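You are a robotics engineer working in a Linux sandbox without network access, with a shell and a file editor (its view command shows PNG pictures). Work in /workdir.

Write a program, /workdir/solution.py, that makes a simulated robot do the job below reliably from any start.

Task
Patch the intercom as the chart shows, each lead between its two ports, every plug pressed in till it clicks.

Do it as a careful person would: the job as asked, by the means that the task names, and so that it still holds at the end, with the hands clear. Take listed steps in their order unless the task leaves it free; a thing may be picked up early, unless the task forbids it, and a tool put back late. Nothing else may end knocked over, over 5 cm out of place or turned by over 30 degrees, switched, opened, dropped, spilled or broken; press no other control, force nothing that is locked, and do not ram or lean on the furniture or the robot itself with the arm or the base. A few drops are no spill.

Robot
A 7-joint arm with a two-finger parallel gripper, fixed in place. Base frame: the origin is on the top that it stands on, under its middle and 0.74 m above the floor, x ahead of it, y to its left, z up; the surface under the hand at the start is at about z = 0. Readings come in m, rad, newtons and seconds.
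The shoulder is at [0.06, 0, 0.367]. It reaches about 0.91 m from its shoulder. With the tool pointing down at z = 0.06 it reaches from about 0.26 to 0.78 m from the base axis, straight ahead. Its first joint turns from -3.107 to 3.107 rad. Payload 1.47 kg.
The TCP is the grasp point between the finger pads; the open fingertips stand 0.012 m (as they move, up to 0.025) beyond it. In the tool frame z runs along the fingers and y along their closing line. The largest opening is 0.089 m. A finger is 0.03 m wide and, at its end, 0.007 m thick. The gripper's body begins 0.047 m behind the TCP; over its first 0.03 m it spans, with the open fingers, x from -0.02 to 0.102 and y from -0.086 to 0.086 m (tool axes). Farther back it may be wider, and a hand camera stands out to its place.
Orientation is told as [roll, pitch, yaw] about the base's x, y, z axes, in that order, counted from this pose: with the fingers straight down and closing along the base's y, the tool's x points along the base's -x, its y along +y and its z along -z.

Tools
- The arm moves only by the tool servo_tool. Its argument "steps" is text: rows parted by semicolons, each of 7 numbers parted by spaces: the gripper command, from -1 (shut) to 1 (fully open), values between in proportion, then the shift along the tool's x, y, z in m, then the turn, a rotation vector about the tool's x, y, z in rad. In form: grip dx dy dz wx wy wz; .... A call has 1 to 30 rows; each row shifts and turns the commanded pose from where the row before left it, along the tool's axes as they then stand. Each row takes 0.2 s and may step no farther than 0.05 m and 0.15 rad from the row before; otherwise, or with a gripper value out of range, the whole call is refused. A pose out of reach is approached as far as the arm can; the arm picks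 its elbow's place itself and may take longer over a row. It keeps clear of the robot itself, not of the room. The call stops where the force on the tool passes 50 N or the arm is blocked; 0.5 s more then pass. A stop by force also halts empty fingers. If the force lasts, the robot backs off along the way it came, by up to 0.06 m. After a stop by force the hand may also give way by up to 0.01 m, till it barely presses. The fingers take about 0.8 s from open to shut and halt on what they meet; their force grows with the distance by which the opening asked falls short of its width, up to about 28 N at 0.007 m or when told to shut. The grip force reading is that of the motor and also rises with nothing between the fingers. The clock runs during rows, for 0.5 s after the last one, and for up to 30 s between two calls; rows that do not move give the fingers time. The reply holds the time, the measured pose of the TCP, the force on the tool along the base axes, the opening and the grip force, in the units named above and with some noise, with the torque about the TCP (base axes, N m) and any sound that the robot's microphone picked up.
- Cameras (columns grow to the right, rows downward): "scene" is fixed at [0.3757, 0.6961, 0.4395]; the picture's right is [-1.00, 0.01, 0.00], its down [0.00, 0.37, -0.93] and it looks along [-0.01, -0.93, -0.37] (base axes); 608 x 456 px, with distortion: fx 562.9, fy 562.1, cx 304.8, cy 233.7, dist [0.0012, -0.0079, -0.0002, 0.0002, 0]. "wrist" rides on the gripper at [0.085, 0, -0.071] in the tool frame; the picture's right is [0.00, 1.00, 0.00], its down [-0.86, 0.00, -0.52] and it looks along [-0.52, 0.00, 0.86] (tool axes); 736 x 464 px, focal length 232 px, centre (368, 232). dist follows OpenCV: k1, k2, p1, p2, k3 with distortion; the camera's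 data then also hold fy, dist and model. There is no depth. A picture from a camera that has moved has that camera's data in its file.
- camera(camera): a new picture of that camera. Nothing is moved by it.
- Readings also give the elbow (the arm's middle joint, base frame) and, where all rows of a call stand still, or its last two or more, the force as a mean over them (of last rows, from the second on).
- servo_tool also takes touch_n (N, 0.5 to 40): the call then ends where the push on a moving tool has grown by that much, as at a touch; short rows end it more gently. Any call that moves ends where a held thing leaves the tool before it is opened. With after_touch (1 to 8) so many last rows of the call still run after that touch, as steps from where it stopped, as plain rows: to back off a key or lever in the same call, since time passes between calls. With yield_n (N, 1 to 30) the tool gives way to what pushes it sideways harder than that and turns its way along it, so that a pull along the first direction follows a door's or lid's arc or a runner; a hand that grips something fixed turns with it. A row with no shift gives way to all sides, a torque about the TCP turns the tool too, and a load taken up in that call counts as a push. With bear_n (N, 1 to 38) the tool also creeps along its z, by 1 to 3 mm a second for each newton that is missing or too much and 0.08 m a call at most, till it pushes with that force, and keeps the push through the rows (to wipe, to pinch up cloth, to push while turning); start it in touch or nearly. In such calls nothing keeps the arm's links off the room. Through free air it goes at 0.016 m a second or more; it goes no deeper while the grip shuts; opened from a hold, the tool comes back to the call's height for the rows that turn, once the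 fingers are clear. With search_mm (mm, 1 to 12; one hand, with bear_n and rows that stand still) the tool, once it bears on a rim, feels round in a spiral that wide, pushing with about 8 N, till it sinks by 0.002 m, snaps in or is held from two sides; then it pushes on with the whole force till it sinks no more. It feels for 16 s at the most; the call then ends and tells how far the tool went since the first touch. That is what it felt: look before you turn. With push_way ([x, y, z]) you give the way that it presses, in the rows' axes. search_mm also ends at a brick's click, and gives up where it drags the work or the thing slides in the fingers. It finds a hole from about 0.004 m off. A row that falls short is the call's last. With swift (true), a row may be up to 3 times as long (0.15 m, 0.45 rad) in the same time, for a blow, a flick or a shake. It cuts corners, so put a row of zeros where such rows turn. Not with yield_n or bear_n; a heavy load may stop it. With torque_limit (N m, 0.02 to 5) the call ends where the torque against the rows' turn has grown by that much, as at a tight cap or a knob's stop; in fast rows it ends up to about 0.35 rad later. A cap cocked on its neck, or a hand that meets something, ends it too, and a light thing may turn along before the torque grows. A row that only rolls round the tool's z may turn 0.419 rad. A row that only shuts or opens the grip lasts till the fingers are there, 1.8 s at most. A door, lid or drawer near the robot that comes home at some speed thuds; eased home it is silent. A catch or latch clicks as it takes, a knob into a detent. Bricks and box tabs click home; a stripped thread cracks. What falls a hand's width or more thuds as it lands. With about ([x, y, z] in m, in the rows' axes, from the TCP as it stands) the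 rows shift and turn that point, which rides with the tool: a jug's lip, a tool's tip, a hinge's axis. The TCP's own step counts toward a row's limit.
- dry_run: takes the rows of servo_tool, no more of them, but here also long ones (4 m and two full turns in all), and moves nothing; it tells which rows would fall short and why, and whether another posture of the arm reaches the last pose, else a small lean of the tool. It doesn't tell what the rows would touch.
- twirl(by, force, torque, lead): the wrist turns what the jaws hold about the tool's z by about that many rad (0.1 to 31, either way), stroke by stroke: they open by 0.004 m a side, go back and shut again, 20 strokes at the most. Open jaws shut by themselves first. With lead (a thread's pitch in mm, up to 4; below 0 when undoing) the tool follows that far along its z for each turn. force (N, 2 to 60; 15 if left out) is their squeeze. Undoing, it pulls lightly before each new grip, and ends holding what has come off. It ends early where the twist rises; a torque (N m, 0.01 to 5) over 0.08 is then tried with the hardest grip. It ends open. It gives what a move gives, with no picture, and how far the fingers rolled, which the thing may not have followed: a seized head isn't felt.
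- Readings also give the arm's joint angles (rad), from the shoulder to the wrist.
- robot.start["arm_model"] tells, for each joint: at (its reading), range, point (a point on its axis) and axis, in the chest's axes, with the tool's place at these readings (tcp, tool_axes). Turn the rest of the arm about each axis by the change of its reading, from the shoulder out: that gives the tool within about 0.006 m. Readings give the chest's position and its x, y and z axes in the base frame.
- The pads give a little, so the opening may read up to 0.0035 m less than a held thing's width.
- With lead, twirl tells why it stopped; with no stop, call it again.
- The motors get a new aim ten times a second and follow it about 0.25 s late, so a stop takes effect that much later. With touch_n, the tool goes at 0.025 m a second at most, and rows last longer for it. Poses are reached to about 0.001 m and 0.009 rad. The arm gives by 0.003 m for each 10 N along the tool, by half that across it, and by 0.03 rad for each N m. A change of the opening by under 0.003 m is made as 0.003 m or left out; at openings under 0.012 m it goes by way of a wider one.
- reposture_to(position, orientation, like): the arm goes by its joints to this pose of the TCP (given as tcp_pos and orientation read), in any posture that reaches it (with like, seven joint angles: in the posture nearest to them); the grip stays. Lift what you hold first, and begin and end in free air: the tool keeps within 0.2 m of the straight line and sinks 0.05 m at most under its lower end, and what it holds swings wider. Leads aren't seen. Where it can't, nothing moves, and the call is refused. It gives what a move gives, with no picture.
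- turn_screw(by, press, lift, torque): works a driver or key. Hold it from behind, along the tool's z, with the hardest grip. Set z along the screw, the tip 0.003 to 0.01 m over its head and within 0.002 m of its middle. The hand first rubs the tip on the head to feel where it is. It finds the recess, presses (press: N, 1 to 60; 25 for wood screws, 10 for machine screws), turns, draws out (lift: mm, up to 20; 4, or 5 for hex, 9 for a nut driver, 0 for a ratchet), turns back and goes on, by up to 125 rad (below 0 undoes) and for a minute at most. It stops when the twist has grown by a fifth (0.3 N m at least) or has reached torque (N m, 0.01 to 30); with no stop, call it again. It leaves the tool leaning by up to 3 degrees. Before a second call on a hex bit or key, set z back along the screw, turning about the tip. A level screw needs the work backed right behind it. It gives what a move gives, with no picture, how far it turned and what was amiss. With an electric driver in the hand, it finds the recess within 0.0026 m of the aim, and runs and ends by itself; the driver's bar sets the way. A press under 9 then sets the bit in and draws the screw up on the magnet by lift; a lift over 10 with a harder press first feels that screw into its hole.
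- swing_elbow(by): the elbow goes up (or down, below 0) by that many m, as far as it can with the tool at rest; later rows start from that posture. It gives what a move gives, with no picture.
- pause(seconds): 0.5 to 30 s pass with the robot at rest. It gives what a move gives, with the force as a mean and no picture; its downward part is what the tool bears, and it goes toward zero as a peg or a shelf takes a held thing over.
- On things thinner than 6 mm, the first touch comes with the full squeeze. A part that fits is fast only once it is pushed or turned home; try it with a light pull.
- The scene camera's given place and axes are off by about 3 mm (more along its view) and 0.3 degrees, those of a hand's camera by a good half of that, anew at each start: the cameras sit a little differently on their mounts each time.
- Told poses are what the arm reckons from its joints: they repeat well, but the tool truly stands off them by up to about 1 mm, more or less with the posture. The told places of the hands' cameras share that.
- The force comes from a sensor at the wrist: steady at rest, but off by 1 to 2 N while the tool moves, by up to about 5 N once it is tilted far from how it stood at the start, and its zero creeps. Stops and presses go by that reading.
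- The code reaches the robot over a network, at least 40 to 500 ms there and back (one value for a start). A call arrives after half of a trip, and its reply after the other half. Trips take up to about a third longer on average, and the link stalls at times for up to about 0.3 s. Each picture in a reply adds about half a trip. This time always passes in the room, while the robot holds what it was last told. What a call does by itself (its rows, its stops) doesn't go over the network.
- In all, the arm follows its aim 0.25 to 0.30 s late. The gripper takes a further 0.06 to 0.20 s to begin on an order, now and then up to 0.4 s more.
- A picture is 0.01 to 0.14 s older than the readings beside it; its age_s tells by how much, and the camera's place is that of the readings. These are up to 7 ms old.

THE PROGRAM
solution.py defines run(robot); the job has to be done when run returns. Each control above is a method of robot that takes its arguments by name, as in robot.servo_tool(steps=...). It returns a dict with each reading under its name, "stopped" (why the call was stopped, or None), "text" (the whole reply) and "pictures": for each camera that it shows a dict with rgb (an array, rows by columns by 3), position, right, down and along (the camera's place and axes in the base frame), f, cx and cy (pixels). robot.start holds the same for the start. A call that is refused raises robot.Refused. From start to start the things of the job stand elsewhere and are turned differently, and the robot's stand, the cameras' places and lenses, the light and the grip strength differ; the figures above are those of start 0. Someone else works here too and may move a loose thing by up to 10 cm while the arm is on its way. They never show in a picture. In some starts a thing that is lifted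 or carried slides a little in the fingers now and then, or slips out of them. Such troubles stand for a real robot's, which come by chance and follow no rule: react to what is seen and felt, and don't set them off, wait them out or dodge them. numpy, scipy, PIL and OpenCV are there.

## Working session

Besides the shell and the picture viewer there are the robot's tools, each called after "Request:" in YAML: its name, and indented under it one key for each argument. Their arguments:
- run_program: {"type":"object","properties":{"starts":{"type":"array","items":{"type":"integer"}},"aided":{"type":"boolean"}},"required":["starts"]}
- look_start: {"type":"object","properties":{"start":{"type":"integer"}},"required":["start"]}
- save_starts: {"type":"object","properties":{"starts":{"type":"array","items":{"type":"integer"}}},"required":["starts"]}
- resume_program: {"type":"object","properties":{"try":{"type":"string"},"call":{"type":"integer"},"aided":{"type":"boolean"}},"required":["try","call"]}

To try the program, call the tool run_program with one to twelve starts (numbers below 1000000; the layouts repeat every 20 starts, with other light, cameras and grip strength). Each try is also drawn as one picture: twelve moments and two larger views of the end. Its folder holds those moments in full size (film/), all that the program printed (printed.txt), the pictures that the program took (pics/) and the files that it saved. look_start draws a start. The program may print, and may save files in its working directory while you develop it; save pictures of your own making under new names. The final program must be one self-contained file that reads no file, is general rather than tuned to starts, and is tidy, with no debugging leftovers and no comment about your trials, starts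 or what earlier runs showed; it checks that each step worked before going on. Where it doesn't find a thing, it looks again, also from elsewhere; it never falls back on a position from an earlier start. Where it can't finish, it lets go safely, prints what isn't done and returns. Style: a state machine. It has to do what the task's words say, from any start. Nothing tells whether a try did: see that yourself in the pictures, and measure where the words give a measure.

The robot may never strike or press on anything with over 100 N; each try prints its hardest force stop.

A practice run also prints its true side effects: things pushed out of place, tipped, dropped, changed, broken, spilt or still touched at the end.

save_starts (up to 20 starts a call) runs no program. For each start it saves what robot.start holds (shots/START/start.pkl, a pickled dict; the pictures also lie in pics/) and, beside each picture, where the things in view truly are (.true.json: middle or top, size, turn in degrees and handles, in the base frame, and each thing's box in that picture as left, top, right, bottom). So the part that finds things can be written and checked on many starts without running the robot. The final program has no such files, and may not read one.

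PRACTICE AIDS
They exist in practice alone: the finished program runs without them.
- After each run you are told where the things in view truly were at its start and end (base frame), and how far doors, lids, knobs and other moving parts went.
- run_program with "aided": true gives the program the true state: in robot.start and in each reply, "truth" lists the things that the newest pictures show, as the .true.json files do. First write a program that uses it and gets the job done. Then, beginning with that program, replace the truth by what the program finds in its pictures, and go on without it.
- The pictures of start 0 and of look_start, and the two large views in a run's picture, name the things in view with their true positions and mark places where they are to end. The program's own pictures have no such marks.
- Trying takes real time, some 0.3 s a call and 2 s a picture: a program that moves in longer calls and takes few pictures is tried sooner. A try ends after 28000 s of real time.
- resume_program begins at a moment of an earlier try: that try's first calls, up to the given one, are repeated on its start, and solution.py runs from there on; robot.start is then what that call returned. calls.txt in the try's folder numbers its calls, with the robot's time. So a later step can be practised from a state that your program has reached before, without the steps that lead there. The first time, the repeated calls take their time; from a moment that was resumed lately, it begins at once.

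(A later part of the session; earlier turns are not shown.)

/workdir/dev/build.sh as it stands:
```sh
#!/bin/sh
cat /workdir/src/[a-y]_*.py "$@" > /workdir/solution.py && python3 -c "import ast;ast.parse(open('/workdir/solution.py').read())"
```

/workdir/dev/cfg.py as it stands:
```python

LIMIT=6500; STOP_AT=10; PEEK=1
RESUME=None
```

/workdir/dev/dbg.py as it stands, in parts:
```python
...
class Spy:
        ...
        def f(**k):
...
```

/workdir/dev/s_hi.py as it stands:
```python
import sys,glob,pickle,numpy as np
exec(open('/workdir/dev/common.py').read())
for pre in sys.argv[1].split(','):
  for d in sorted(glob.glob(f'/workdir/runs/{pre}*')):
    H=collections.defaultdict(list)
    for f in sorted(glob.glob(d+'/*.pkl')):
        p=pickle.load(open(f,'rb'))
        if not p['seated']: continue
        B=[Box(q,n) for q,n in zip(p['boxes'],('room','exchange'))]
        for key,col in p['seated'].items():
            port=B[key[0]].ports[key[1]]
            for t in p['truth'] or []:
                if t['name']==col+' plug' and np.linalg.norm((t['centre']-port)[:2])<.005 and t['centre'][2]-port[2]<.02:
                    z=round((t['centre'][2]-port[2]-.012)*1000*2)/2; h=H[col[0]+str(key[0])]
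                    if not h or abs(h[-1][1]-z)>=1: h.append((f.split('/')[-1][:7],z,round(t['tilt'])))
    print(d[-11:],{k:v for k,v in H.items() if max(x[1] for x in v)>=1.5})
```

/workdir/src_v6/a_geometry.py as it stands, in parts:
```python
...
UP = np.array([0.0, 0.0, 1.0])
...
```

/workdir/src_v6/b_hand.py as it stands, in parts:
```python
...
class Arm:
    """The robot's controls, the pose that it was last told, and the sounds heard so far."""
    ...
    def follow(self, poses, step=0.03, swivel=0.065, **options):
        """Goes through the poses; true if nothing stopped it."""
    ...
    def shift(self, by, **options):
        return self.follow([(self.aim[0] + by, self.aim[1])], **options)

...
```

```bash
cd /workdir && cat src/f_plugs.py
```

```text
# ------------------------------------------------------------------------------------ plugs and cables

NOSE_LENGTH = 0.014
BODY_MIDDLE = -0.0125
BODY_HALF = np.array([0.008, 0.007, 0.0125])
CABLE_RADIUS = 0.0022
PIVOT_BEHIND, PIVOT_ABOVE = 0.019, 0.003


class Plug:
    """A plug's pose: the origin is where its nose leaves the body, z along the nose, x across the wide side."""

    def __init__(self, origin, axes):
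        self.origin, self.axes, self.nose = origin, axes, axes[:, 2]
        self.middle, self.tip = origin + BODY_MIDDLE * self.nose, origin + NOSE_LENGTH * self.nose
        self.block = Block(origin - 0.0105 * self.nose, axes, [0.008, 0.007, 0.0245])

    def carried(self, position, axes):
        """The plug that is at this pose in a tool frame."""
        return Plug(position + axes @ self.origin, axes @ self.axes)


class Grip:
    """How a plug sits in the fingers: the point (x, z) of the tool about which it turns, its slant off the fingers
    toward the camera, whether they span its wide side, and to which side (1 or -1) it slanted when it was taken."""

    def __init__(self, pivot, slant, wide, side):
        self.pivot, self.slant, self.wide, self.side = np.asarray(pivot, float), slant, wide, side

    def plug(self):
        """The plug in the tool frame."""
        front, across, nose = turn([0, self.slant, 0]).T
        origin = np.array([self.pivot[0], 0, self.pivot[1]]) + PIVOT_BEHIND * nose - self.side * PIVOT_ABOVE * front
        return Plug(origin, np.column_stack([across, -front, nose] if self.wide else [front, across, nose]))

    def at(self, slant):
        return Grip(self.pivot, slant, self.wide, self.side)

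    def lip(self, side):
        """The edge of the nose's tip toward the camera (1) or away from it (-1), in the tool frame."""
        return self.plug().tip + side * (0.004 if self.wide else 0.0058) * turn([0, self.slant, 0])[:, 0]

    def moved(self, by):
        """The grip with the plug shifted by a vector of the tool frame."""
        return Grip(self.pivot + by[::2], self.slant, self.wide, self.side)

    def slid(self, along):
        return self.moved(along * self.plug().nose)


def cloud_with(held):
    """The hand's points and margins together with those of a plug in it."""
    points, margins = hand_cloud(0.016)
    return np.vstack([points, held.block.corners()]), np.append(margins, np.zeros(8))


def nose_axes(yaw, rise, roll):
    """Axes of plugs whose noses head toward `yaw`; with no rise and no roll they lie on a wide face."""
    lying = np.array([[0, 0, 1.0], [1, 0, 0], [0, 1, 0]])
    return Rotation.from_euler("ZYX", np.column_stack([yaw, -rise, roll])).as_matrix() @ lying


def lying_axes(yaw):
    return nose_axes([yaw], np.zeros(1), [0])[0]


class Patch:
    """The pixels of a view round a spot: their rays, how far they are of one colour, and what they count for."""

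    def __init__(self, view, colour, spot, cell, visible):
        sight = unit(spot - view.position)
        across = unit(np.cross(sight, view.axes[:, 0]))
        disc = grid(*[np.arange(-0.034, 0.0341, cell)] * 2)
        points = spot + disc[np.linalg.norm(disc, axis=1) < 0.034] @ np.array([across, np.cross(sight, across)])
        value, coloured = (view.sample(image, points[None])[0] for image in (view.colour[colour], view.coloured))
        weight = visible(view, points) * (1 - (coloured - value))
        kept = weight > 0.05
        self.camera, self.rays = view.position, unit(points[kept] - view.position).astype(np.float32)
        self.value, self.weight = value[kept], weight[kept].astype(np.float32)
        self.area, self.blur = (100 * cell) ** 2, float(max(cell, 2.0 * view.project(spot)[1] / view.f))

    def cover(self, middles, axes):
        """For each pose of a plug, how far its coloured parts and its bare nose cover each pixel."""
        offset = self.camera - (middles - BODY_MIDDLE * axes[:, :, 2])
        ways = axes.transpose(2, 0, 1)
        way, moment = ((rows.astype(np.float32) @ self.rays.T) for rows in (ways, np.cross(ways, offset)))
        (x, y, z), slope = np.abs(way), 1 / np.sqrt(1.0001 - way ** 2)

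        def part(width, height, back, front, rounding):
            middle, half = (back + front) / 2, (front - back) / 2 - rounding
            width, height = width - rounding, height - rounding
            gaps = (np.abs(moment[0] + middle * way[1]) - height * z - half * y,
                    np.abs(moment[1] - middle * way[0]) - width * z - half * x,
                    np.abs(moment[2]) - width * y - height * x)
            return ramp(rounding - np.maximum.reduce([gap * scale for gap, scale in zip(gaps, slope)]), self.blur)

        body = part(0.008, 0.007, -0.025, 0, 0.002)
        tail = np.maximum(part(0.0036, 0.0036, -0.035, -0.02, 0.0036), part(0.002, 0.002, -0.041, -0.02, 0.002))
        nose = part(0.0058, 0.004, 0, 0.014, 0.0005)
        nose = nose * np.where((offset * ways[2]).sum(1)[:, None] > 0, np.float32(1), 1 - body)
        return np.maximum(body, tail) * (1 - nose), nose

    def gain(self, middles, axes):
        """How much better a plug at each pose explains the pixels than none does, in square centimetres."""
        coloured, nose = self.cover(middles, axes)
        return (coloured @ (self.weight * (2 * self.value - 1)) - 0.5 * nose @ (self.weight * self.value)) * self.area

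    def misses(self, plug):
        return (self.cover(plug.middle[None], plug.axes[None])[0][0] - self.value) * np.sqrt(self.weight)

    def support(self, plug):
        """The area of the plug that is in sight, and the gain from it."""
        pose = plug.middle[None], plug.axes[None]
        return self.cover(*pose)[0][0] @ self.weight * self.area, self.gain(*pose)[0]


def refined(misses, start, steps):
    """Least squares from `start` over the values that have a step; the cost and the values."""
    moves = np.diag(steps)[np.flatnonzero(steps)]
    fit = least_squares(lambda change: misses(start + (change - 10) @ moves).astype(float), np.full(len(moves), 10.0),
                        diff_step=0.01, max_nfev=15)
    return fit.cost, start + (fit.x - 10) @ moves


def plug_spots(views, colour, site):
    """Points at which the views show something of this colour as thick as a plug, the likeliest first."""
    depths = [cv2.distanceTransform(np.uint8(view.colour[colour] * view.clear > 0.5), cv2.DIST_L2, 5) for view in views]
    lifts, trials, lows = np.arange(0.007, 0.09, 0.003), [], []
    for view, depth in zip(views, depths):
        pixels = np.argwhere((depth > 1.9) & (depth >= cv2.dilate(depth, np.ones((7, 7)))))[:, ::-1]
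        rays = unit(view.rays(pixels))
        reach = site.first_hit(view.position, rays)
        thick = depth[pixels[:, 1], pixels[:, 0]] / view.f * reach * (rays @ view.axes[:, 2])
        kept = (rays[:, 2] < -0.2) & (thick > 0.004)
        kept &= np.all([block.entry(view.position, rays) > reach for block in site.chart_blocks()[:1] + site.seated_blocks(colour)], 0)
        along = reach[kept, None] + lifts / rays[kept, 2:]
        trials.append((view.position + along[..., None] * rays[kept, None]).reshape(-1, 3))
        lows.append(np.tile(lifts, kept.sum()))
    points, score = np.vstack(trials), -3.0 * np.concatenate(lows)
    if not len(points):
        return []
    for view, depth in zip(views, depths):
        own, any_colour, clear, thick = (view.pick(image, points) for image in (view.colour[colour], view.coloured, view.clear, depth))
        thick = thick * view.project(points)[1] / view.f
        known = clear * (1 - (any_colour - own)) * (1 - site.hidden(view.position, points, 0.008))
        score += known * (np.clip(thick / 0.003 - 1.1, -1.1, 1.2) - 2 * ramp(thick - 0.013, 0.004))
    for block in site.seated_blocks(colour):
        score[block.distance(points) < 0.006] = -1
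    spots = []
    while len(spots) < 5 and score.max() > 0.15:
        spots.append(points[np.argmax(score)])
        score[np.linalg.norm(points - spots[-1], axis=1) < 0.014] = -1
    return spots


def fit_plug(views, colour, spot, site, taken):
    """The plug round a spot whose outline suits the views best, or None; `taken` are blocks of other plugs."""
    outline = np.vstack([grid(*[(-h, h) for h in BODY_HALF]), grid((-.0058, .0058), (-.004, .004), [0.0265])])
    hollows = np.vstack([box.ports for box in site.boxes]) - 0.007 * UP

    def visible(view, points):
        rays = unit(points - view.position)
        free = np.all([np.isinf(block.entry(view.position, rays)) for block in taken], 0)
        return view.pick(view.clear, points) * free * ~site.hidden(view.position, points, 0.012)

    def sunk(middles, axes):
        points = middles[:, None] + outline @ axes.transpose(0, 2, 1)
        height = np.minimum.reduce([points[..., 2]] + [box.distance(points) for box in site.boxes])
        tips = middles + (NOSE_LENGTH - BODY_MIDDLE) * axes[:, :, 2]
        in_port = np.linalg.norm(tips[:, None] - hollows, axis=-1).min(1) < 0.007
        height[in_port & (axes[:, 2, 2] < -0.9), 8:] = 0
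        return np.maximum(-height - 0.0005, 0)

    def score(rows):
        middles, axes = rows[:, :3], nose_axes(*rows[:, 3:].T)
        return sum(patch.gain(middles, axes) for patch in rough) - 150 * sunk(middles, axes).sum(1)

    def plug_at(row):
        axes = nose_axes(*row[3:, None])[0]
        return Plug(row[:3] - BODY_MIDDLE * axes[:, 2], axes)

    def misses(row):
        plug = plug_at(row)
        return np.concatenate([patch.misses(plug) for patch in fine] + [3000 * sunk(plug.middle[None], plug.axes[None])[0]])

    rough = [Patch(view, colour, spot, 0.002, visible) for view in views]
    turns = grid(np.radians(np.arange(0, 360, 20)), np.radians([-85, -65, -45, -20, 0, 25, 55]), np.radians([0, 45]))
    first = best_of(score, np.hstack([np.tile(spot, (len(turns), 1)), turns]), [.003, .003, .002, .2, .2, .3], 7, 150)
    end_for_end = best_of(score, first[0] * [1, 1, 1, 1, -1, 1] + [0, 0, 0, np.pi, 0, 0], [.004, .004, .003, .25, .25, .3], 7, 150)
    guess, gain = max(first, end_for_end, key=lambda found: found[1])
    if gain < 4:
        return None
    fine = [Patch(view, colour, guess[:3], 0.0009, visible) for view in views]
    fits = [refined(misses, guess + [0, 0, 0, 0, 0, roll], [.001, .001, .001, .05, .05, .1]) for roll in (0, np.pi / 2)]
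    if abs(guess[4]) < 0.3 and guess[2] < 0.013:
        cost, row = refined(misses, np.array([*guess[:2], BODY_HALF[1], guess[3], 0, 0]), [.001, .001, 0, .05, 0, 0])
        fits.append((cost - 6 * len(views), row))
    plug = plug_at(min(fits, key=lambda fit: fit[0])[1])
    areas, gains = np.array([patch.support(plug) for patch in fine]).T
    return plug if (areas > 2.5).sum() >= 2 and gains.sum() > 0.62 * areas.sum() else None


def find_plugs(views, colour, site, near):
    """The loose plugs of this colour that the views show round a point."""
    plugs, taken = [], site.seated_blocks(colour)
    for spot in plug_spots(views, colour, site):
        if len(taken) < 2 and np.linalg.norm(spot - near) < 0.08 and all(block.distance(spot) > 0.003 for block in taken):
            plug = fit_plug(views, colour, spot, site, taken)
            if plug:
                plugs.append(plug)
                taken.append(plug.block)
    return plugs


def fit_held(view, colour, grips):
    """The one of the grips at which a view shows the held plug's colour end at its nose; None if it shows no such edge."""
    contrast = []
    for grip in grips:
        side = -1 if grip.slant < -0.9 else 1
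        face = grid([side * BODY_HALF[int(grip.wide)]], (-0.003, 0, 0.003), np.arange(-0.0055, 0.006, 0.001))
        points = view.tcp + (grip.plug().origin + face @ turn([0, grip.slant, 0]).T) @ view.tool.T
        contrast.append(-2 * np.mean(view.sample(view.colour[colour], points[None])[0] * np.sign(face[:, 2])))
    return grips[np.argmax(contrast)] if max(contrast) > 0.4 else None


def shift_seen(views, colour, plug, site, ways):
    """How far along the given ways the views show the plug from where it should be; None if it is not there."""
    def visible(view, points):
        return view.pick(view.clear, points) * ~site.hidden(view.position, points, 0.012)

    def moved(amounts):
        return Plug(plug.origin + amounts @ ways, plug.axes)

    patches = [Patch(view, colour, plug.middle, 0.0009, visible) for view in views]
    _, amounts = refined(lambda row: np.concatenate([patch.misses(moved(row)) for patch in patches] + [row / 0.003]),
                         np.zeros(len(ways)), [0.001] * len(ways))
    area, gain = np.sum([patch.support(moved(amounts)) for patch in patches], 0)
    return amounts if gain >= 0.05 * area else None


def clutter(views, site, plugs, around, reach, top):
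    """By colour, the points round a place at which the views show leads besides the given plugs.

    What a pixel shows is put as low as the views allow, so that their rays do not meet in empty air."""
    steps = np.arange(-reach, reach, 0.003)
    points = around * [1, 1, 0] + grid(steps, steps, np.arange(0.002, top, 0.003))
    kept = np.all([block.distance(points) > 0 for block in site.opaque()] + [site.chart_blocks()[0].distance(points) > 0.008], 0)
    points, denials = points[kept], np.zeros(kept.sum(), int)
    for view in views:
        empty = view.pick(view.clear * (cv2.dilate(view.coloured, np.ones((3, 3))) < 0.45), points) > 0
        empty[empty] = ~site.hidden(view.position, points[empty], 0.002)
        kept = denials + empty <= len(views) // 6
        points, denials = points[kept], (denials + empty)[kept]
    shown = np.array([[view.pick(cv2.dilate(view.colour[name], np.ones((3, 3))), points) > 0.45 for name in COLOURS] for view in views])
    shown &= np.array([(view.pick(view.clear, points) > 0) & ~site.hidden(view.position, points, 0.002) for view in views])[:, None]
    lift = np.minimum.reduce([points[:, 2]] + [box.distance(points) for box in site.boxes])
    fresh, label = [np.ones(view.grey.shape, np.uint8) for view in views], np.full(len(points), -1)
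    for view, image in zip(views, fresh):
        for plug in plugs:
            view.blank(image, plug.block)
    screened = (lift < 0.0045) & np.any([plug.block.distance(points) < 0.01 for plug in plugs], 0)
    for low, high in ((0, 0.0045), (0.0045, 0.015), (0.015, 0.03), (0.03, top)):
        votes = sum(seen * view.pick(image, points) for seen, view, image in zip(shown, views, fresh))
        found = (lift > low) & (lift <= high) & (votes.max(0) - 3 * denials >= 2 - screened)
        label[found] = votes.argmax(0)[found]
        for view, image in zip(views, fresh):
            for pixel in np.round(view.project(points[found])[0]).astype(int).tolist():
                cv2.circle(image, pixel, 3, 0, -1)
    return {name: points[label == index] for index, name in enumerate(COLOURS)}


def along_cable(plug, points):
    """Points spaced along a plug's cable, each with the length of cable up to the plug and the way there."""
    nodes = np.vstack([plug.origin - 0.035 * plug.nose, points[np.unique(np.round(points / 0.011), axis=0, return_index=True)[1]]])
    gaps = np.linalg.norm(nodes[:, None] - nodes, axis=-1)
    costs, before = dijkstra(gaps + 30 * np.maximum(gaps - 0.018, 0), indices=0, return_predecessors=True)
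    lengths = np.zeros(len(nodes))
    for index in np.argsort(costs)[1:]:
        lengths[index] = lengths[before[index]] + gaps[index, before[index]]
        yield nodes[index], lengths[index], nodes[before[index]] - nodes[index]


def busy(views, site, points, width):
    """How much of any lead shows round each point in the latest view that sees it; one half where none does."""
    found = np.full(len(points), 0.5)
    for view in views:
        distance = cv2.distanceTransform(np.uint8(view.coloured < 0.5), cv2.DIST_L2, 3)
        seen = (view.pick(view.clear, points) > 0) & ~site.hidden(view.position, points, 0.004)
        apart = view.pick(distance, points) * view.project(points)[1] / view.f
        found[seen] = np.clip(1 - apart / width, 0, 1)[seen]
    return found
```

```bash
cd /workdir && python3 dev/s_hi.py 031,032,034; ls runs | tail -25; ls runs/034_start13 | head -30; cat dev/dbg.py; cat dev/mk.sh
```

```text
/031_start0 {}
031_start10 {'o1': [('046_rel', 0.0, 3), ('086_fee', 1.0, 7), ('091_ins', 2.0, 7)], 'b0': [('056_fin', 1.0, 2), ('079_rel', 2.0, 11), ('080_fin', 3.0, 9)], 'b1': [('072_rel', 0.0, 1), ('080_fin', 2.0, 4)]}
031_start11 {}
/031_start6 {'b0': [('015_rel', 1.0, 11), ('016_fin', 2.0, 7)]}
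/032_start2 {'r0': [('069_rel', 0.0, 4), ('100_rel', 1.0, 4), ('101_fin', 2.0, 0)]}
/032_start3 {'b0': [('065_fin', 0.0, 2), ('075_fin', 2.0, 15), ('165_fin', 0.0, 2)], 'g1': [('101_ins', 0.0, 2), ('110_fin', 1.0, 5), ('142_fin', 2.0, 8), ('146_sta', 3.0, 8)]}
/032_start5 {}
/032_start7 {}
034_start12 {}
034_start13 {'o0': [('196_fin', 0.0, 2), ('212_fin', 2.0, 7), ('273_put', 3.0, 9)], 'o1': [('211_rel', 0.0, 4), ('212_fin', 2.0, 2), ('282_fin', 3.0, 2)]}
034_start14 {}
034_start15 {}
034_start16 {}
034_start18 {'y1': [('025_rel', 0.0, 3), ('026_fin', 2.0, 3)]}
034_start19 {}
/034_start8 {'o1': [('049_fin', 1.0, 5), ('061_fee', 2.0, 4)]}
025_start17
025_start4
025_start9
026_start17
027_start17
028_start17
029_start4
030_start4
031_start0
031_start10
031_start11
031_start6
032_start2
032_start3
032_start5
032_start7
033_start3
034_start12
034_start13
034_start14
034_start15
034_start16
034_start18
034_start19
034_start8
000_find_boxes_None.pkl
001_find_boxes_None.pkl
002_find_boxes_None.pkl
003_find_boxes_None.pkl
004_measure_boxes_None.pkl
005_measure_boxes_None.pkl
006_measure_boxes_None.pkl
007_measure_boxes_None.pkl
008_find_plug_yellow.pkl
009_find_plug_yellow.pkl
010_find_plug_yellow.pkl
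011_grasp_yellow.pkl
012_stand_up_yellow.pkl
013_feel_lid_yellow.pkl
014_find_plug_yellow.pkl
015_find_plug_yellow.pkl
016_find_plug_yellow.pkl
017_find_cable_yellow.pkl
018_find_cable_yellow.pkl
019_find_cable_yellow.pkl
020_find_cable_yellow.pkl
021_find_plug_yellow.pkl
022_find_plug_yellow.pkl
023_find_plug_yellow.pkl
024_find_cable_yellow.pkl
025_find_cable_yellow.pkl
026_find_cable_yellow.pkl
027_find_cable_yellow.pkl
028_find_plug_yellow.pkl
029_find_plug_yellow.pkl


# ---- dev hooks
import pickle,time,traceback
np.set_printoptions(precision=3,suppress=True,linewidth=200)
LOG=open('log.txt','w',buffering=1)
G={'n':0,'truth':[],'calls':0,'state':''}
def log(*a): print(*a,file=LOG)
def tplugs(col):
    out=[]
    for t in G['truth'] or []:
        if t['name']==col+' plug':
            y=np.radians(t['yaw']-90); ti=np.radians(t['tilt'])
            for s in (1,-1):
                n=s*np.sin(ti)*heading(y)-np.cos(ti)*UP
                out.append((np.array(t['centre'])+0.0105*n,n))
    return out
class Spy:
    def __init__(s,r): G['aided']='truth' in r.start and PEEK; s.r=r; s.start=r.start; s.Refused=r.Refused
    def __getattr__(s,name):
        def f(**k):
            G['calls']+=1
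            try: r=getattr(s.r,name)(**k)
            except s.r.Refused as e: G['calls']-=1; log('      REFUSED',name,str(e)[:200]); raise
            if name=='camera': G['pic']=r; G['truth']=r.get('truth')
            elif name!='dry_run':
                o={a:b for a,b in k.items() if a in('touch_n','bear_n','search_mm')}
                log(f"      #{G['calls']} {name[:6]} t{r['time']:.0f} n{k.get('steps','').count(';')+1}",o or '',np.array(r['tcp_pos']),'F',np.round(r['wrist_force'],1),'w',r['gripper_width'],'J',round(r['joint angles'][2],1),round(r['joint angles'][4],1),round(r['joint angles'][6],1),(r['stopped'] or '')[:110],r.get('heard') or '')
                if r.get('heard'): G.setdefault('heard',[]).append(str(r['heard'])[:5])
            return r
        return f
_pic=Pilot.picture
def pic(self):
    v=_pic(self); r=G['pic']; d=dict(r['pictures']['wrist']); d['read']={k:x for k,x in self.arm.reply.items() if k not in('pictures','truth')}
    d.update(truth=r.get('truth'),mount=self.mount,white=self.white,boxes=[b.pose for b in self.site.boxes],chart=self.site.chart,seated=dict(self.site.seated),colour=self.colour)
    name=f"{G['n']:03d}_{G['state']}_{self.colour}"; pickle.dump(d,open(name+'.pkl','wb')); G['n']+=1; log('      pic',name); return v
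Pilot.picture=pic
_fp=find_plugs
def find_plugs(views,colour,site,near):
    P=_fp(views,colour,site,near); T=tplugs(colour)
    if not P: log('   no plug near',near,'truth',[(o.round(3),n.round(2)) for o,n in T[::2]])
    for p in P:
        e=''
        if T: o,n=min(T,key=lambda t:np.linalg.norm(t[0]-p.origin)+.02*np.linalg.norm(t[1]-p.nose)); e=f"err {((p.origin-o)*1000).round(1)} {np.degrees(np.arccos(np.clip(n@p.nose,-1,1))):.0f}deg"
        log('   plug',p.middle,'nose',p.nose.round(2),'x.up',round(p.axes[2,0],2),e)
    return P
_fp_held=fit_held
def fit_held(view,colour,grips):
    g=_fp_held(view,colour,grips); T=tplugs(colour); e=''; grip=grips[len(grips)//2]
    if T:
        pl=grip.plug().carried(view.tcp,view.tool)
        o,n=min(T,key=lambda t:np.linalg.norm(t[0]-pl.origin)+.05*np.linalg.norm(t[1]-pl.nose)); o=(o-view.tcp)@view.tool; n=n@view.tool
        e=f"true pv {((o-.019*n+.003*grip.side*np.array([n[2],0,-n[0]]))*1000).round(1)} sl {np.arctan2(n[0],n[2]):.2f} tiperr {((grip.plug().tip-o-.014*n)*1000).round(1)}"
    log('   held',(grip.pivot*1000).round(1),round(grip.slant,2),'seen',None if g is None else f'{(g.pivot*1000).round(1)} {g.slant:.2f}',e); return g
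_ss=shift_seen
def shift_seen(*a):
    r=_ss(*a); log('   shift',None if r is None else (r*1000).round(1)); return r
_pg=plug_grasps
def plug_grasps(*a):
    r=_pg(*a); b=sorted(r,key=lambda o:o[0])[:2]; log('   grasps',len(r),[(round(float(c),2),round(float(g.grip.slant),2),(g.grip.pivot*1000).round(0).tolist(),float(g.opening),g.grip.wide) for c,g in b]); return r
_sg=cable_grasps
def cable_grasps(*a):
    r=_sg(*a); b=sorted(r,key=lambda o:o[0])[:2]; log('   cable',len(r),[(round(float(c),2),round(g.trailing,3)) for c,g in b]); return r
_rt=Site.carriage
def rt(self,start,goal,*a,**k):
    r=_rt(self,start,goal,*a,**k)
    if r is None: log('      no route',start[0],goal[0],round(float(yaw_of(goal[1])),2))
    return r
Site.carriage=rt
_sw=Site.swing
def sw(self,start,goal,above):
    r=_sw(self,start,goal,above)
    if r is None: log('      no route (swing)',start,goal[0],round(float(yaw_of(goal[1])),2))
    return r
Site.swing=sw
_tw=Job.turn_on_wall
def tw(self,place,goal,idle):
    log('   wall',place.spot,'grip',(self.grip.pivot*1000).round(1),round(self.grip.slant,2),'goal',goal); _tw(self,place,goal,idle); log('   turned',round(self.grip.slant,2))
    if G.get('aided'): v=self.picture(); fit_held(v,self.colour,[self.grip])
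Job.turn_on_wall=tw
_sh=Pilot.shrug
def sh(self,origin,side,height):
    log('   SHRUG side(tool)',(side@self.arm.axes).round(1),'T',(self.arm.torque@self.arm.axes).round(2)); G.setdefault('heard',[]).append('shrug')
    if G['heard'][-2:]!=['shrug']*2: self.picture()
    _sh(self,origin,side,height)
Pilot.shrug=sh
SHORT=dict(FIND_BOXES='B',MEASURE_BOXES='M',READ_CHART='C',CHOOSE='',FIND_PLUG='f',FIND_CABLE='c',GRASP='g',MOVE_LEAD='m',STAND_UP='s',BRING='b',PRESS='p',SWEEP='w',SHOVE='V',RELEASE='R',PUT_DOWN='d',INSPECT='I',FEEL_LID='l',DEEPEN='D',UNPLUG='U')
def work(self):
    state=State.FIND_BOXES; trace=''; t0=time.time()
    if RESUME is not None:
        d=pickle.loads(bytes.fromhex(RESUME)); state=State[d.pop('state')]; s=d.pop('site'); self.arm.grip=d.pop('jaw')
        self.site.boxes=[Box(p,n) for p,n in zip(s[0],('room','exchange'))]; self.site.chart,self.site.seated=s[1:]
        g=d.pop('grip'); self.grip=g and Grip(*g); self.__dict__.update(d)
    try:
      while state is not State.DONE:
        self.visits[state]+=1; self.rounds[state]+=1; G['state']=state.name.lower()
        log(f"== {state.name} {self.colour} {self.port} call {G['calls']} t {self.arm.reply['time']:.0f} real {time.time()-t0:.0f}")
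        d={k:getattr(self,k) for k in('mount','white','wiring','one_way','unplugged','last_seen','attempts','colour','port','seating_axes')}
        d.update(state=state.name,jaw=self.arm.grip,site=([b.pose for b in self.site.boxes],self.site.chart,dict(self.site.seated)),grip=self.grip and (self.grip.pivot,self.grip.slant,self.grip.wide,self.grip.side))
        pickle.dump(d,open(f"state_{G['calls']:04d}.st",'wb'))
        if state in(State.FIND_PLUG,State.UNPLUG): trace+=' '+self.colour[0].upper()+str(self.port[0])+':'
        trace+=SHORT.get(state.name,'?')
        if time.time()-t0>LIMIT or len(self.site.seated)>=STOP_AT and state is State.CHOOSE and STOP_AT<10: break
        state=getattr(self,state.name.lower())()
    except Exception: print(traceback.format_exc()[-900:])
    print(trace.replace('fgssblwpR','+'),'| seated',len(self.site.seated),f"t {self.arm.reply['time']:.0f} real {time.time()-t0:.0f}",collections.Counter(G.get('heard',[])))
Job.work=work
_run=run
def run(robot): Job(Spy(robot)).work()
#!/bin/sh
# mk.sh LIMIT STOP_AT [state file]
cd /workdir; { echo; echo "LIMIT=${1:-3000}; STOP_AT=${2:-10}; PEEK=${PEEK:-0}"; if [ -n "$3" ]; then python3 -c "print('RESUME=%r'%open('$3','rb').read().hex())"; else echo "RESUME=None"; fi; } > dev/cfg.py
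sh dev/build.sh dev/cfg.py dev/dbg.py
```

```bash
cd /workdir && grep -n "== RELEASE" runs/034_start13/log.txt | head -2; grep -B12 -m1 "== RELEASE" runs/034_start13/log.txt; grep -n "== RELEASE" runs/034_start18/log.txt | head -3; ls runs/034_start13 | grep -v pkl | grep -v state_
```

```text
90:== RELEASE yellow (0, 0) call 69 t 124 real 312
494:== RELEASE yellow (0, 0) call 392 t 705 real 1515
      #60 servo_ t111 n13 {'touch_n': 3} [ 0.15  -0.2    0.077] F [0.3 0.5 1.6] w 0.016 J 0.2 -0.6 2.5 stopped in row 8: the force on the tool changed by as much as was asked; the commanded pose now lies on the ro 
== SWEEP yellow (0, 0) call 60 t 111 real 281
      #61 servo_ t112 n2  [ 0.15  -0.201  0.077] F [ 0.1 -0.1 -0.4] w 0.016 J 0.2 -0.6 2.6  
      #62 servo_ t114 n4 {'touch_n': 4} [ 0.167 -0.201  0.077] F [ 0.3  0.  -0.1] w 0.016 J 0.2 -0.6 2.6  
== PRESS yellow (0, 0) call 62 t 114 real 289
      #63 servo_ t115 n3  [ 0.167 -0.201  0.077] F [ 0.1  0.1 -0.2] w 0.016 J 0.2 -0.6 2.6  
      #64 servo_ t117 n9 {'touch_n': 7} [ 0.166 -0.2    0.07 ] F [ 0.1 -0.5 -3.7] w 0.016 J 0.2 -0.7 2.7 stopped in row 6: the force on the tool changed by as much as was asked; the commanded pose now lies on the ro 
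      #65 servo_ t118 n4  [ 0.166 -0.2    0.07 ] F [0.5 3.7 8.7] w 0.016 J 0.2 -0.7 2.6  
      #66 servo_ t120 n4  [ 0.165 -0.2    0.07 ] F [-3.   0.3  8.1] w 0.016 J 0.2 -0.7 2.6  
      #67 servo_ t121 n4  [ 0.164 -0.2    0.069] F [ 2.9  1.8 13.9] w 0.016 J 0.1 -0.7 2.6  
      #68 servo_ t123 n4  [ 0.165 -0.201  0.067] F [-1.7  1.  15.9] w 0.016 J 0.1 -0.7 2.6  
      #69 servo_ t124 n4  [ 0.163 -0.201  0.066] F [-1.2 -2.2  9.4] w 0.016 J 0.1 -0.8 2.6  snap
== RELEASE yellow (0, 0) call 69 t 124 real 312
106:== RELEASE yellow (0, 0) call 80 t 152 real 339
193:== RELEASE yellow (1, 2) call 148 t 276 real 623
530:== RELEASE red (1, 0) call 357 t 727 real 1420
calls.txt
film
film.png
log.txt
pics
printed.txt
solution.py
```

```bash
cd /workdir && cat > dev/x_latch.py <<'EOF'


def run(robot):
    arm=Arm(robot); arm.grip=-1.0
    def show(tag):
        arm.follow([arm.aim]*3); h=arm.reply.get('heard'); f=arm.force.copy()
        r=robot.camera(camera='wrist')
        t=min((t for t in r['truth'] if t['name']=='yellow plug'),key=lambda t:np.linalg.norm(np.array(t['centre'])-arm.position))
        print(tag,'aim %.1f tcp %.1f'%(arm.aim[0][2]*1000,arm.position[2]*1000),'F',f.round(1),'z %.1f tilt %.0f'%(t['centre'][2]*1000,t['tilt']),'pops',arm.pops,'clicks',arm.clicks,flush=True)
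        return t
    t=show('start'); print({k:v for k,v in t.items() if k!='box'})
    for i in range(4):
        arm.shift(-0.001*UP); show('down')
    p=arm.pops
    for i in range(18):
        arm.shift(0.001*UP); show('up')
        if arm.pops>p: break
    c=arm.clicks
    for i in range(18):
        arm.shift(-0.001*UP); show('down')
        if arm.clicks>c: break
EOF
sh dev/build.sh dev/x_latch.py
```

```text
(no output)
```

Request:
resume_program:
  try: "034_start13"
  call: 69
  aided: true

```text
start 13: the program ran to its end; ended at 190 s after 89 calls; force stops 0; side effects: ic yellow lead a is still touched; picture: runs/035_start13/film.png
truly, at the start (base frame, m): red patch lead middle [0.289, 0.023, 0.004]; blue patch lead middle [0.287, -0.49, 0.003]; blue plug middle [0.17, -0.502, 0.007], turned -72.0 degrees; blue plug middle [0.183, -0.542, 0.007], turned -72.0 degrees; yellow patch lead middle [0.282, -0.044, 0.005]; yellow plug middle [0.172, -0.079, 0.007], turned -61.0 degrees; yellow plug middle [0.19, -0.117, 0.007], turned -62.0 degrees; green patch lead middle [0.16, -0.58, 0.003]; green plug middle [0.043, -0.606, 0.007], turned -53.0 degrees; green plug middle [0.068, -0.64, 0.007], turned -53.0 degrees; orange patch lead middle [0.288, 0.179, 0.003]; orange plug middle [0.212, 0.091, 0.007], turned -51.0 degrees
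truly, at the end (base frame, m): red patch lead middle [0.2, -0.188, 0.018]; red plug middle [0.199, -0.074, 0.008], turned 34.0 degrees; red plug middle [0.178, -0.076, 0.008], turned 106.0 degrees; blue patch lead middle [0.287, -0.49, 0.003]; blue plug middle [0.17, -0.502, 0.007], turned -72.0 degrees; blue plug middle [0.183, -0.542, 0.007], turned -72.0 degrees; yellow patch lead middle [0.185, -0.194, 0.029]; yellow plug middle [0.15, -0.2, 0.042], turned 90.0 degrees; yellow plug middle [0.158, -0.076, 0.007], turned 28.0 degrees; green patch lead middle [0.16, -0.58, 0.003]; green plug middle [0.043, -0.606, 0.007], turned -53.0 degrees; green plug middle [0.068, -0.64, 0.007], turned -53.0 degrees; orange patch lead middle [0.288, 0.179, 0.003]; orange plug middle [0.212, 0.091, 0.007], turned -51.0 degrees; patch chart middle [0.482, -0.283, 0.133], turned -93.0 degrees
start aim 65.8 tcp 65.8 F [-0.7 -1.4  7.6] z 42.0 tilt 1 pops 0 clicks 1
{'name': 'yellow plug', 'centre': [0.15, -0.2, 0.042], 'size': [0.016, 0.014, 0.049], 'yaw': 90.0, 'tilt': 1, 'foot_top_z': [0.017, 0.066]}
down aim 64.8 tcp 65.4 F [-0.4 -0.2 14. ] z 42.0 tilt 1 pops 0 clicks 1
down aim 63.8 tcp 65.1 F [-0.8  1.3 26.6] z 41.0 tilt 1 pops 0 clicks 1
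down aim 62.8 tcp 64.7 F [-0.6  1.5 29.1] z 41.0 tilt 0 pops 0 clicks 1
down aim 61.8 tcp 64.6 F [ 0.5  1.4 30.9] z 41.0 tilt 0 pops 0 clicks 1
up aim 62.8 tcp 64.7 F [ 0.7  1.2 28.3] z 41.0 tilt 0 pops 0 clicks 1
up aim 63.8 tcp 64.7 F [ 0.6  1.2 25.7] z 41.0 tilt 0 pops 0 clicks 1
up aim 64.8 tcp 64.8 F [ 0.3 -1.2 16. ] z 41.0 tilt 0 pops 0 clicks 1
up aim 65.8 tcp 64.9 F [ 0.6 -2.7  7.9] z 42.0 tilt 1 pops 0 clicks 1
up aim 66.8 tcp 65.1 F [-1.  -4.1 -0.1] z 42.0 tilt 1 pops 0 clicks 1
up aim 67.8 tcp 65.4 F [ 2.7 -3.3 -4.9] z 42.0 tilt 1 pops 0 clicks 1
up aim 68.8 tcp 66.6 F [ 2.6 -2.7 -9. ] z 43.0 tilt 1 pops 0 clicks 1
up aim 69.8 tcp 67.5 F [ 1.7 -3.5 -9.1] z 44.0 tilt 1 pops 0 clicks 1
up aim 70.8 tcp 68.6 F [ 2.3 -3.8 -9.1] z 45.0 tilt 1 pops 0 clicks 1
up aim 71.8 tcp 70.1 F [ 2.4 -1.   2. ] z 47.0 tilt 1 pops 0 clicks 1
up aim 72.8 tcp 70.8 F [ 2.3 -2.9 -2.5] z 48.0 tilt 1 pops 0 clicks 1
up aim 73.8 tcp 71.6 F [ 2.  -2.6 -2.6] z 48.0 tilt 1 pops 0 clicks 1
up aim 74.8 tcp 72.7 F [ 1.7 -3.3 -3.4] z 49.0 tilt 1 pops 0 clicks 1
up aim 75.8 tcp 74.1 F [ 1.5 -2.5  1. ] z 51.0 tilt 1 pops 0 clicks 1
up aim 76.8 tcp 75.3 F [ 1.3 -2.2  0.1] z 52.0 tilt 1 pops 1 clicks 1
down aim 75.8 tcp 74.4 F [ 1.6 -1.6  4.5] z 51.0 tilt 1 pops 1 clicks 1
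down aim 74.8 tcp 73.6 F [ 1.8 -1.2  6.1] z 50.0 tilt 1 pops 1 clicks 1
down aim 73.8 tcp 72.6 F [ 1.9 -2.   3.5] z 50.0 tilt 1 pops 1 clicks 1
down aim 72.8 tcp 71.7 F [ 2.2 -2.9  2.5] z 48.0 tilt 1 pops 1 clicks 1
down aim 71.8 tcp 70.8 F [ 2.8 -1.3  2.5] z 47.0 tilt 1 pops 1 clicks 1
down aim 70.8 tcp 70.1 F [ 2.1 -0.6  9.6] z 47.0 tilt 1 pops 1 clicks 1
down aim 69.8 tcp 69.0 F [ 2.1 -1.   8.1] z 46.0 tilt 1 pops 1 clicks 1
down aim 68.8 tcp 67.9 F [ 1.7 -0.5 11.9] z 45.0 tilt 1 pops 1 clicks 1
down aim 67.8 tcp 67.0 F [ 2.1 -0.5  8.9] z 44.0 tilt 1 pops 1 clicks 1
down aim 66.8 tcp 65.7 F [ 1.7 -1.   8.9] z 42.0 tilt 1 pops 1 clicks 2
```

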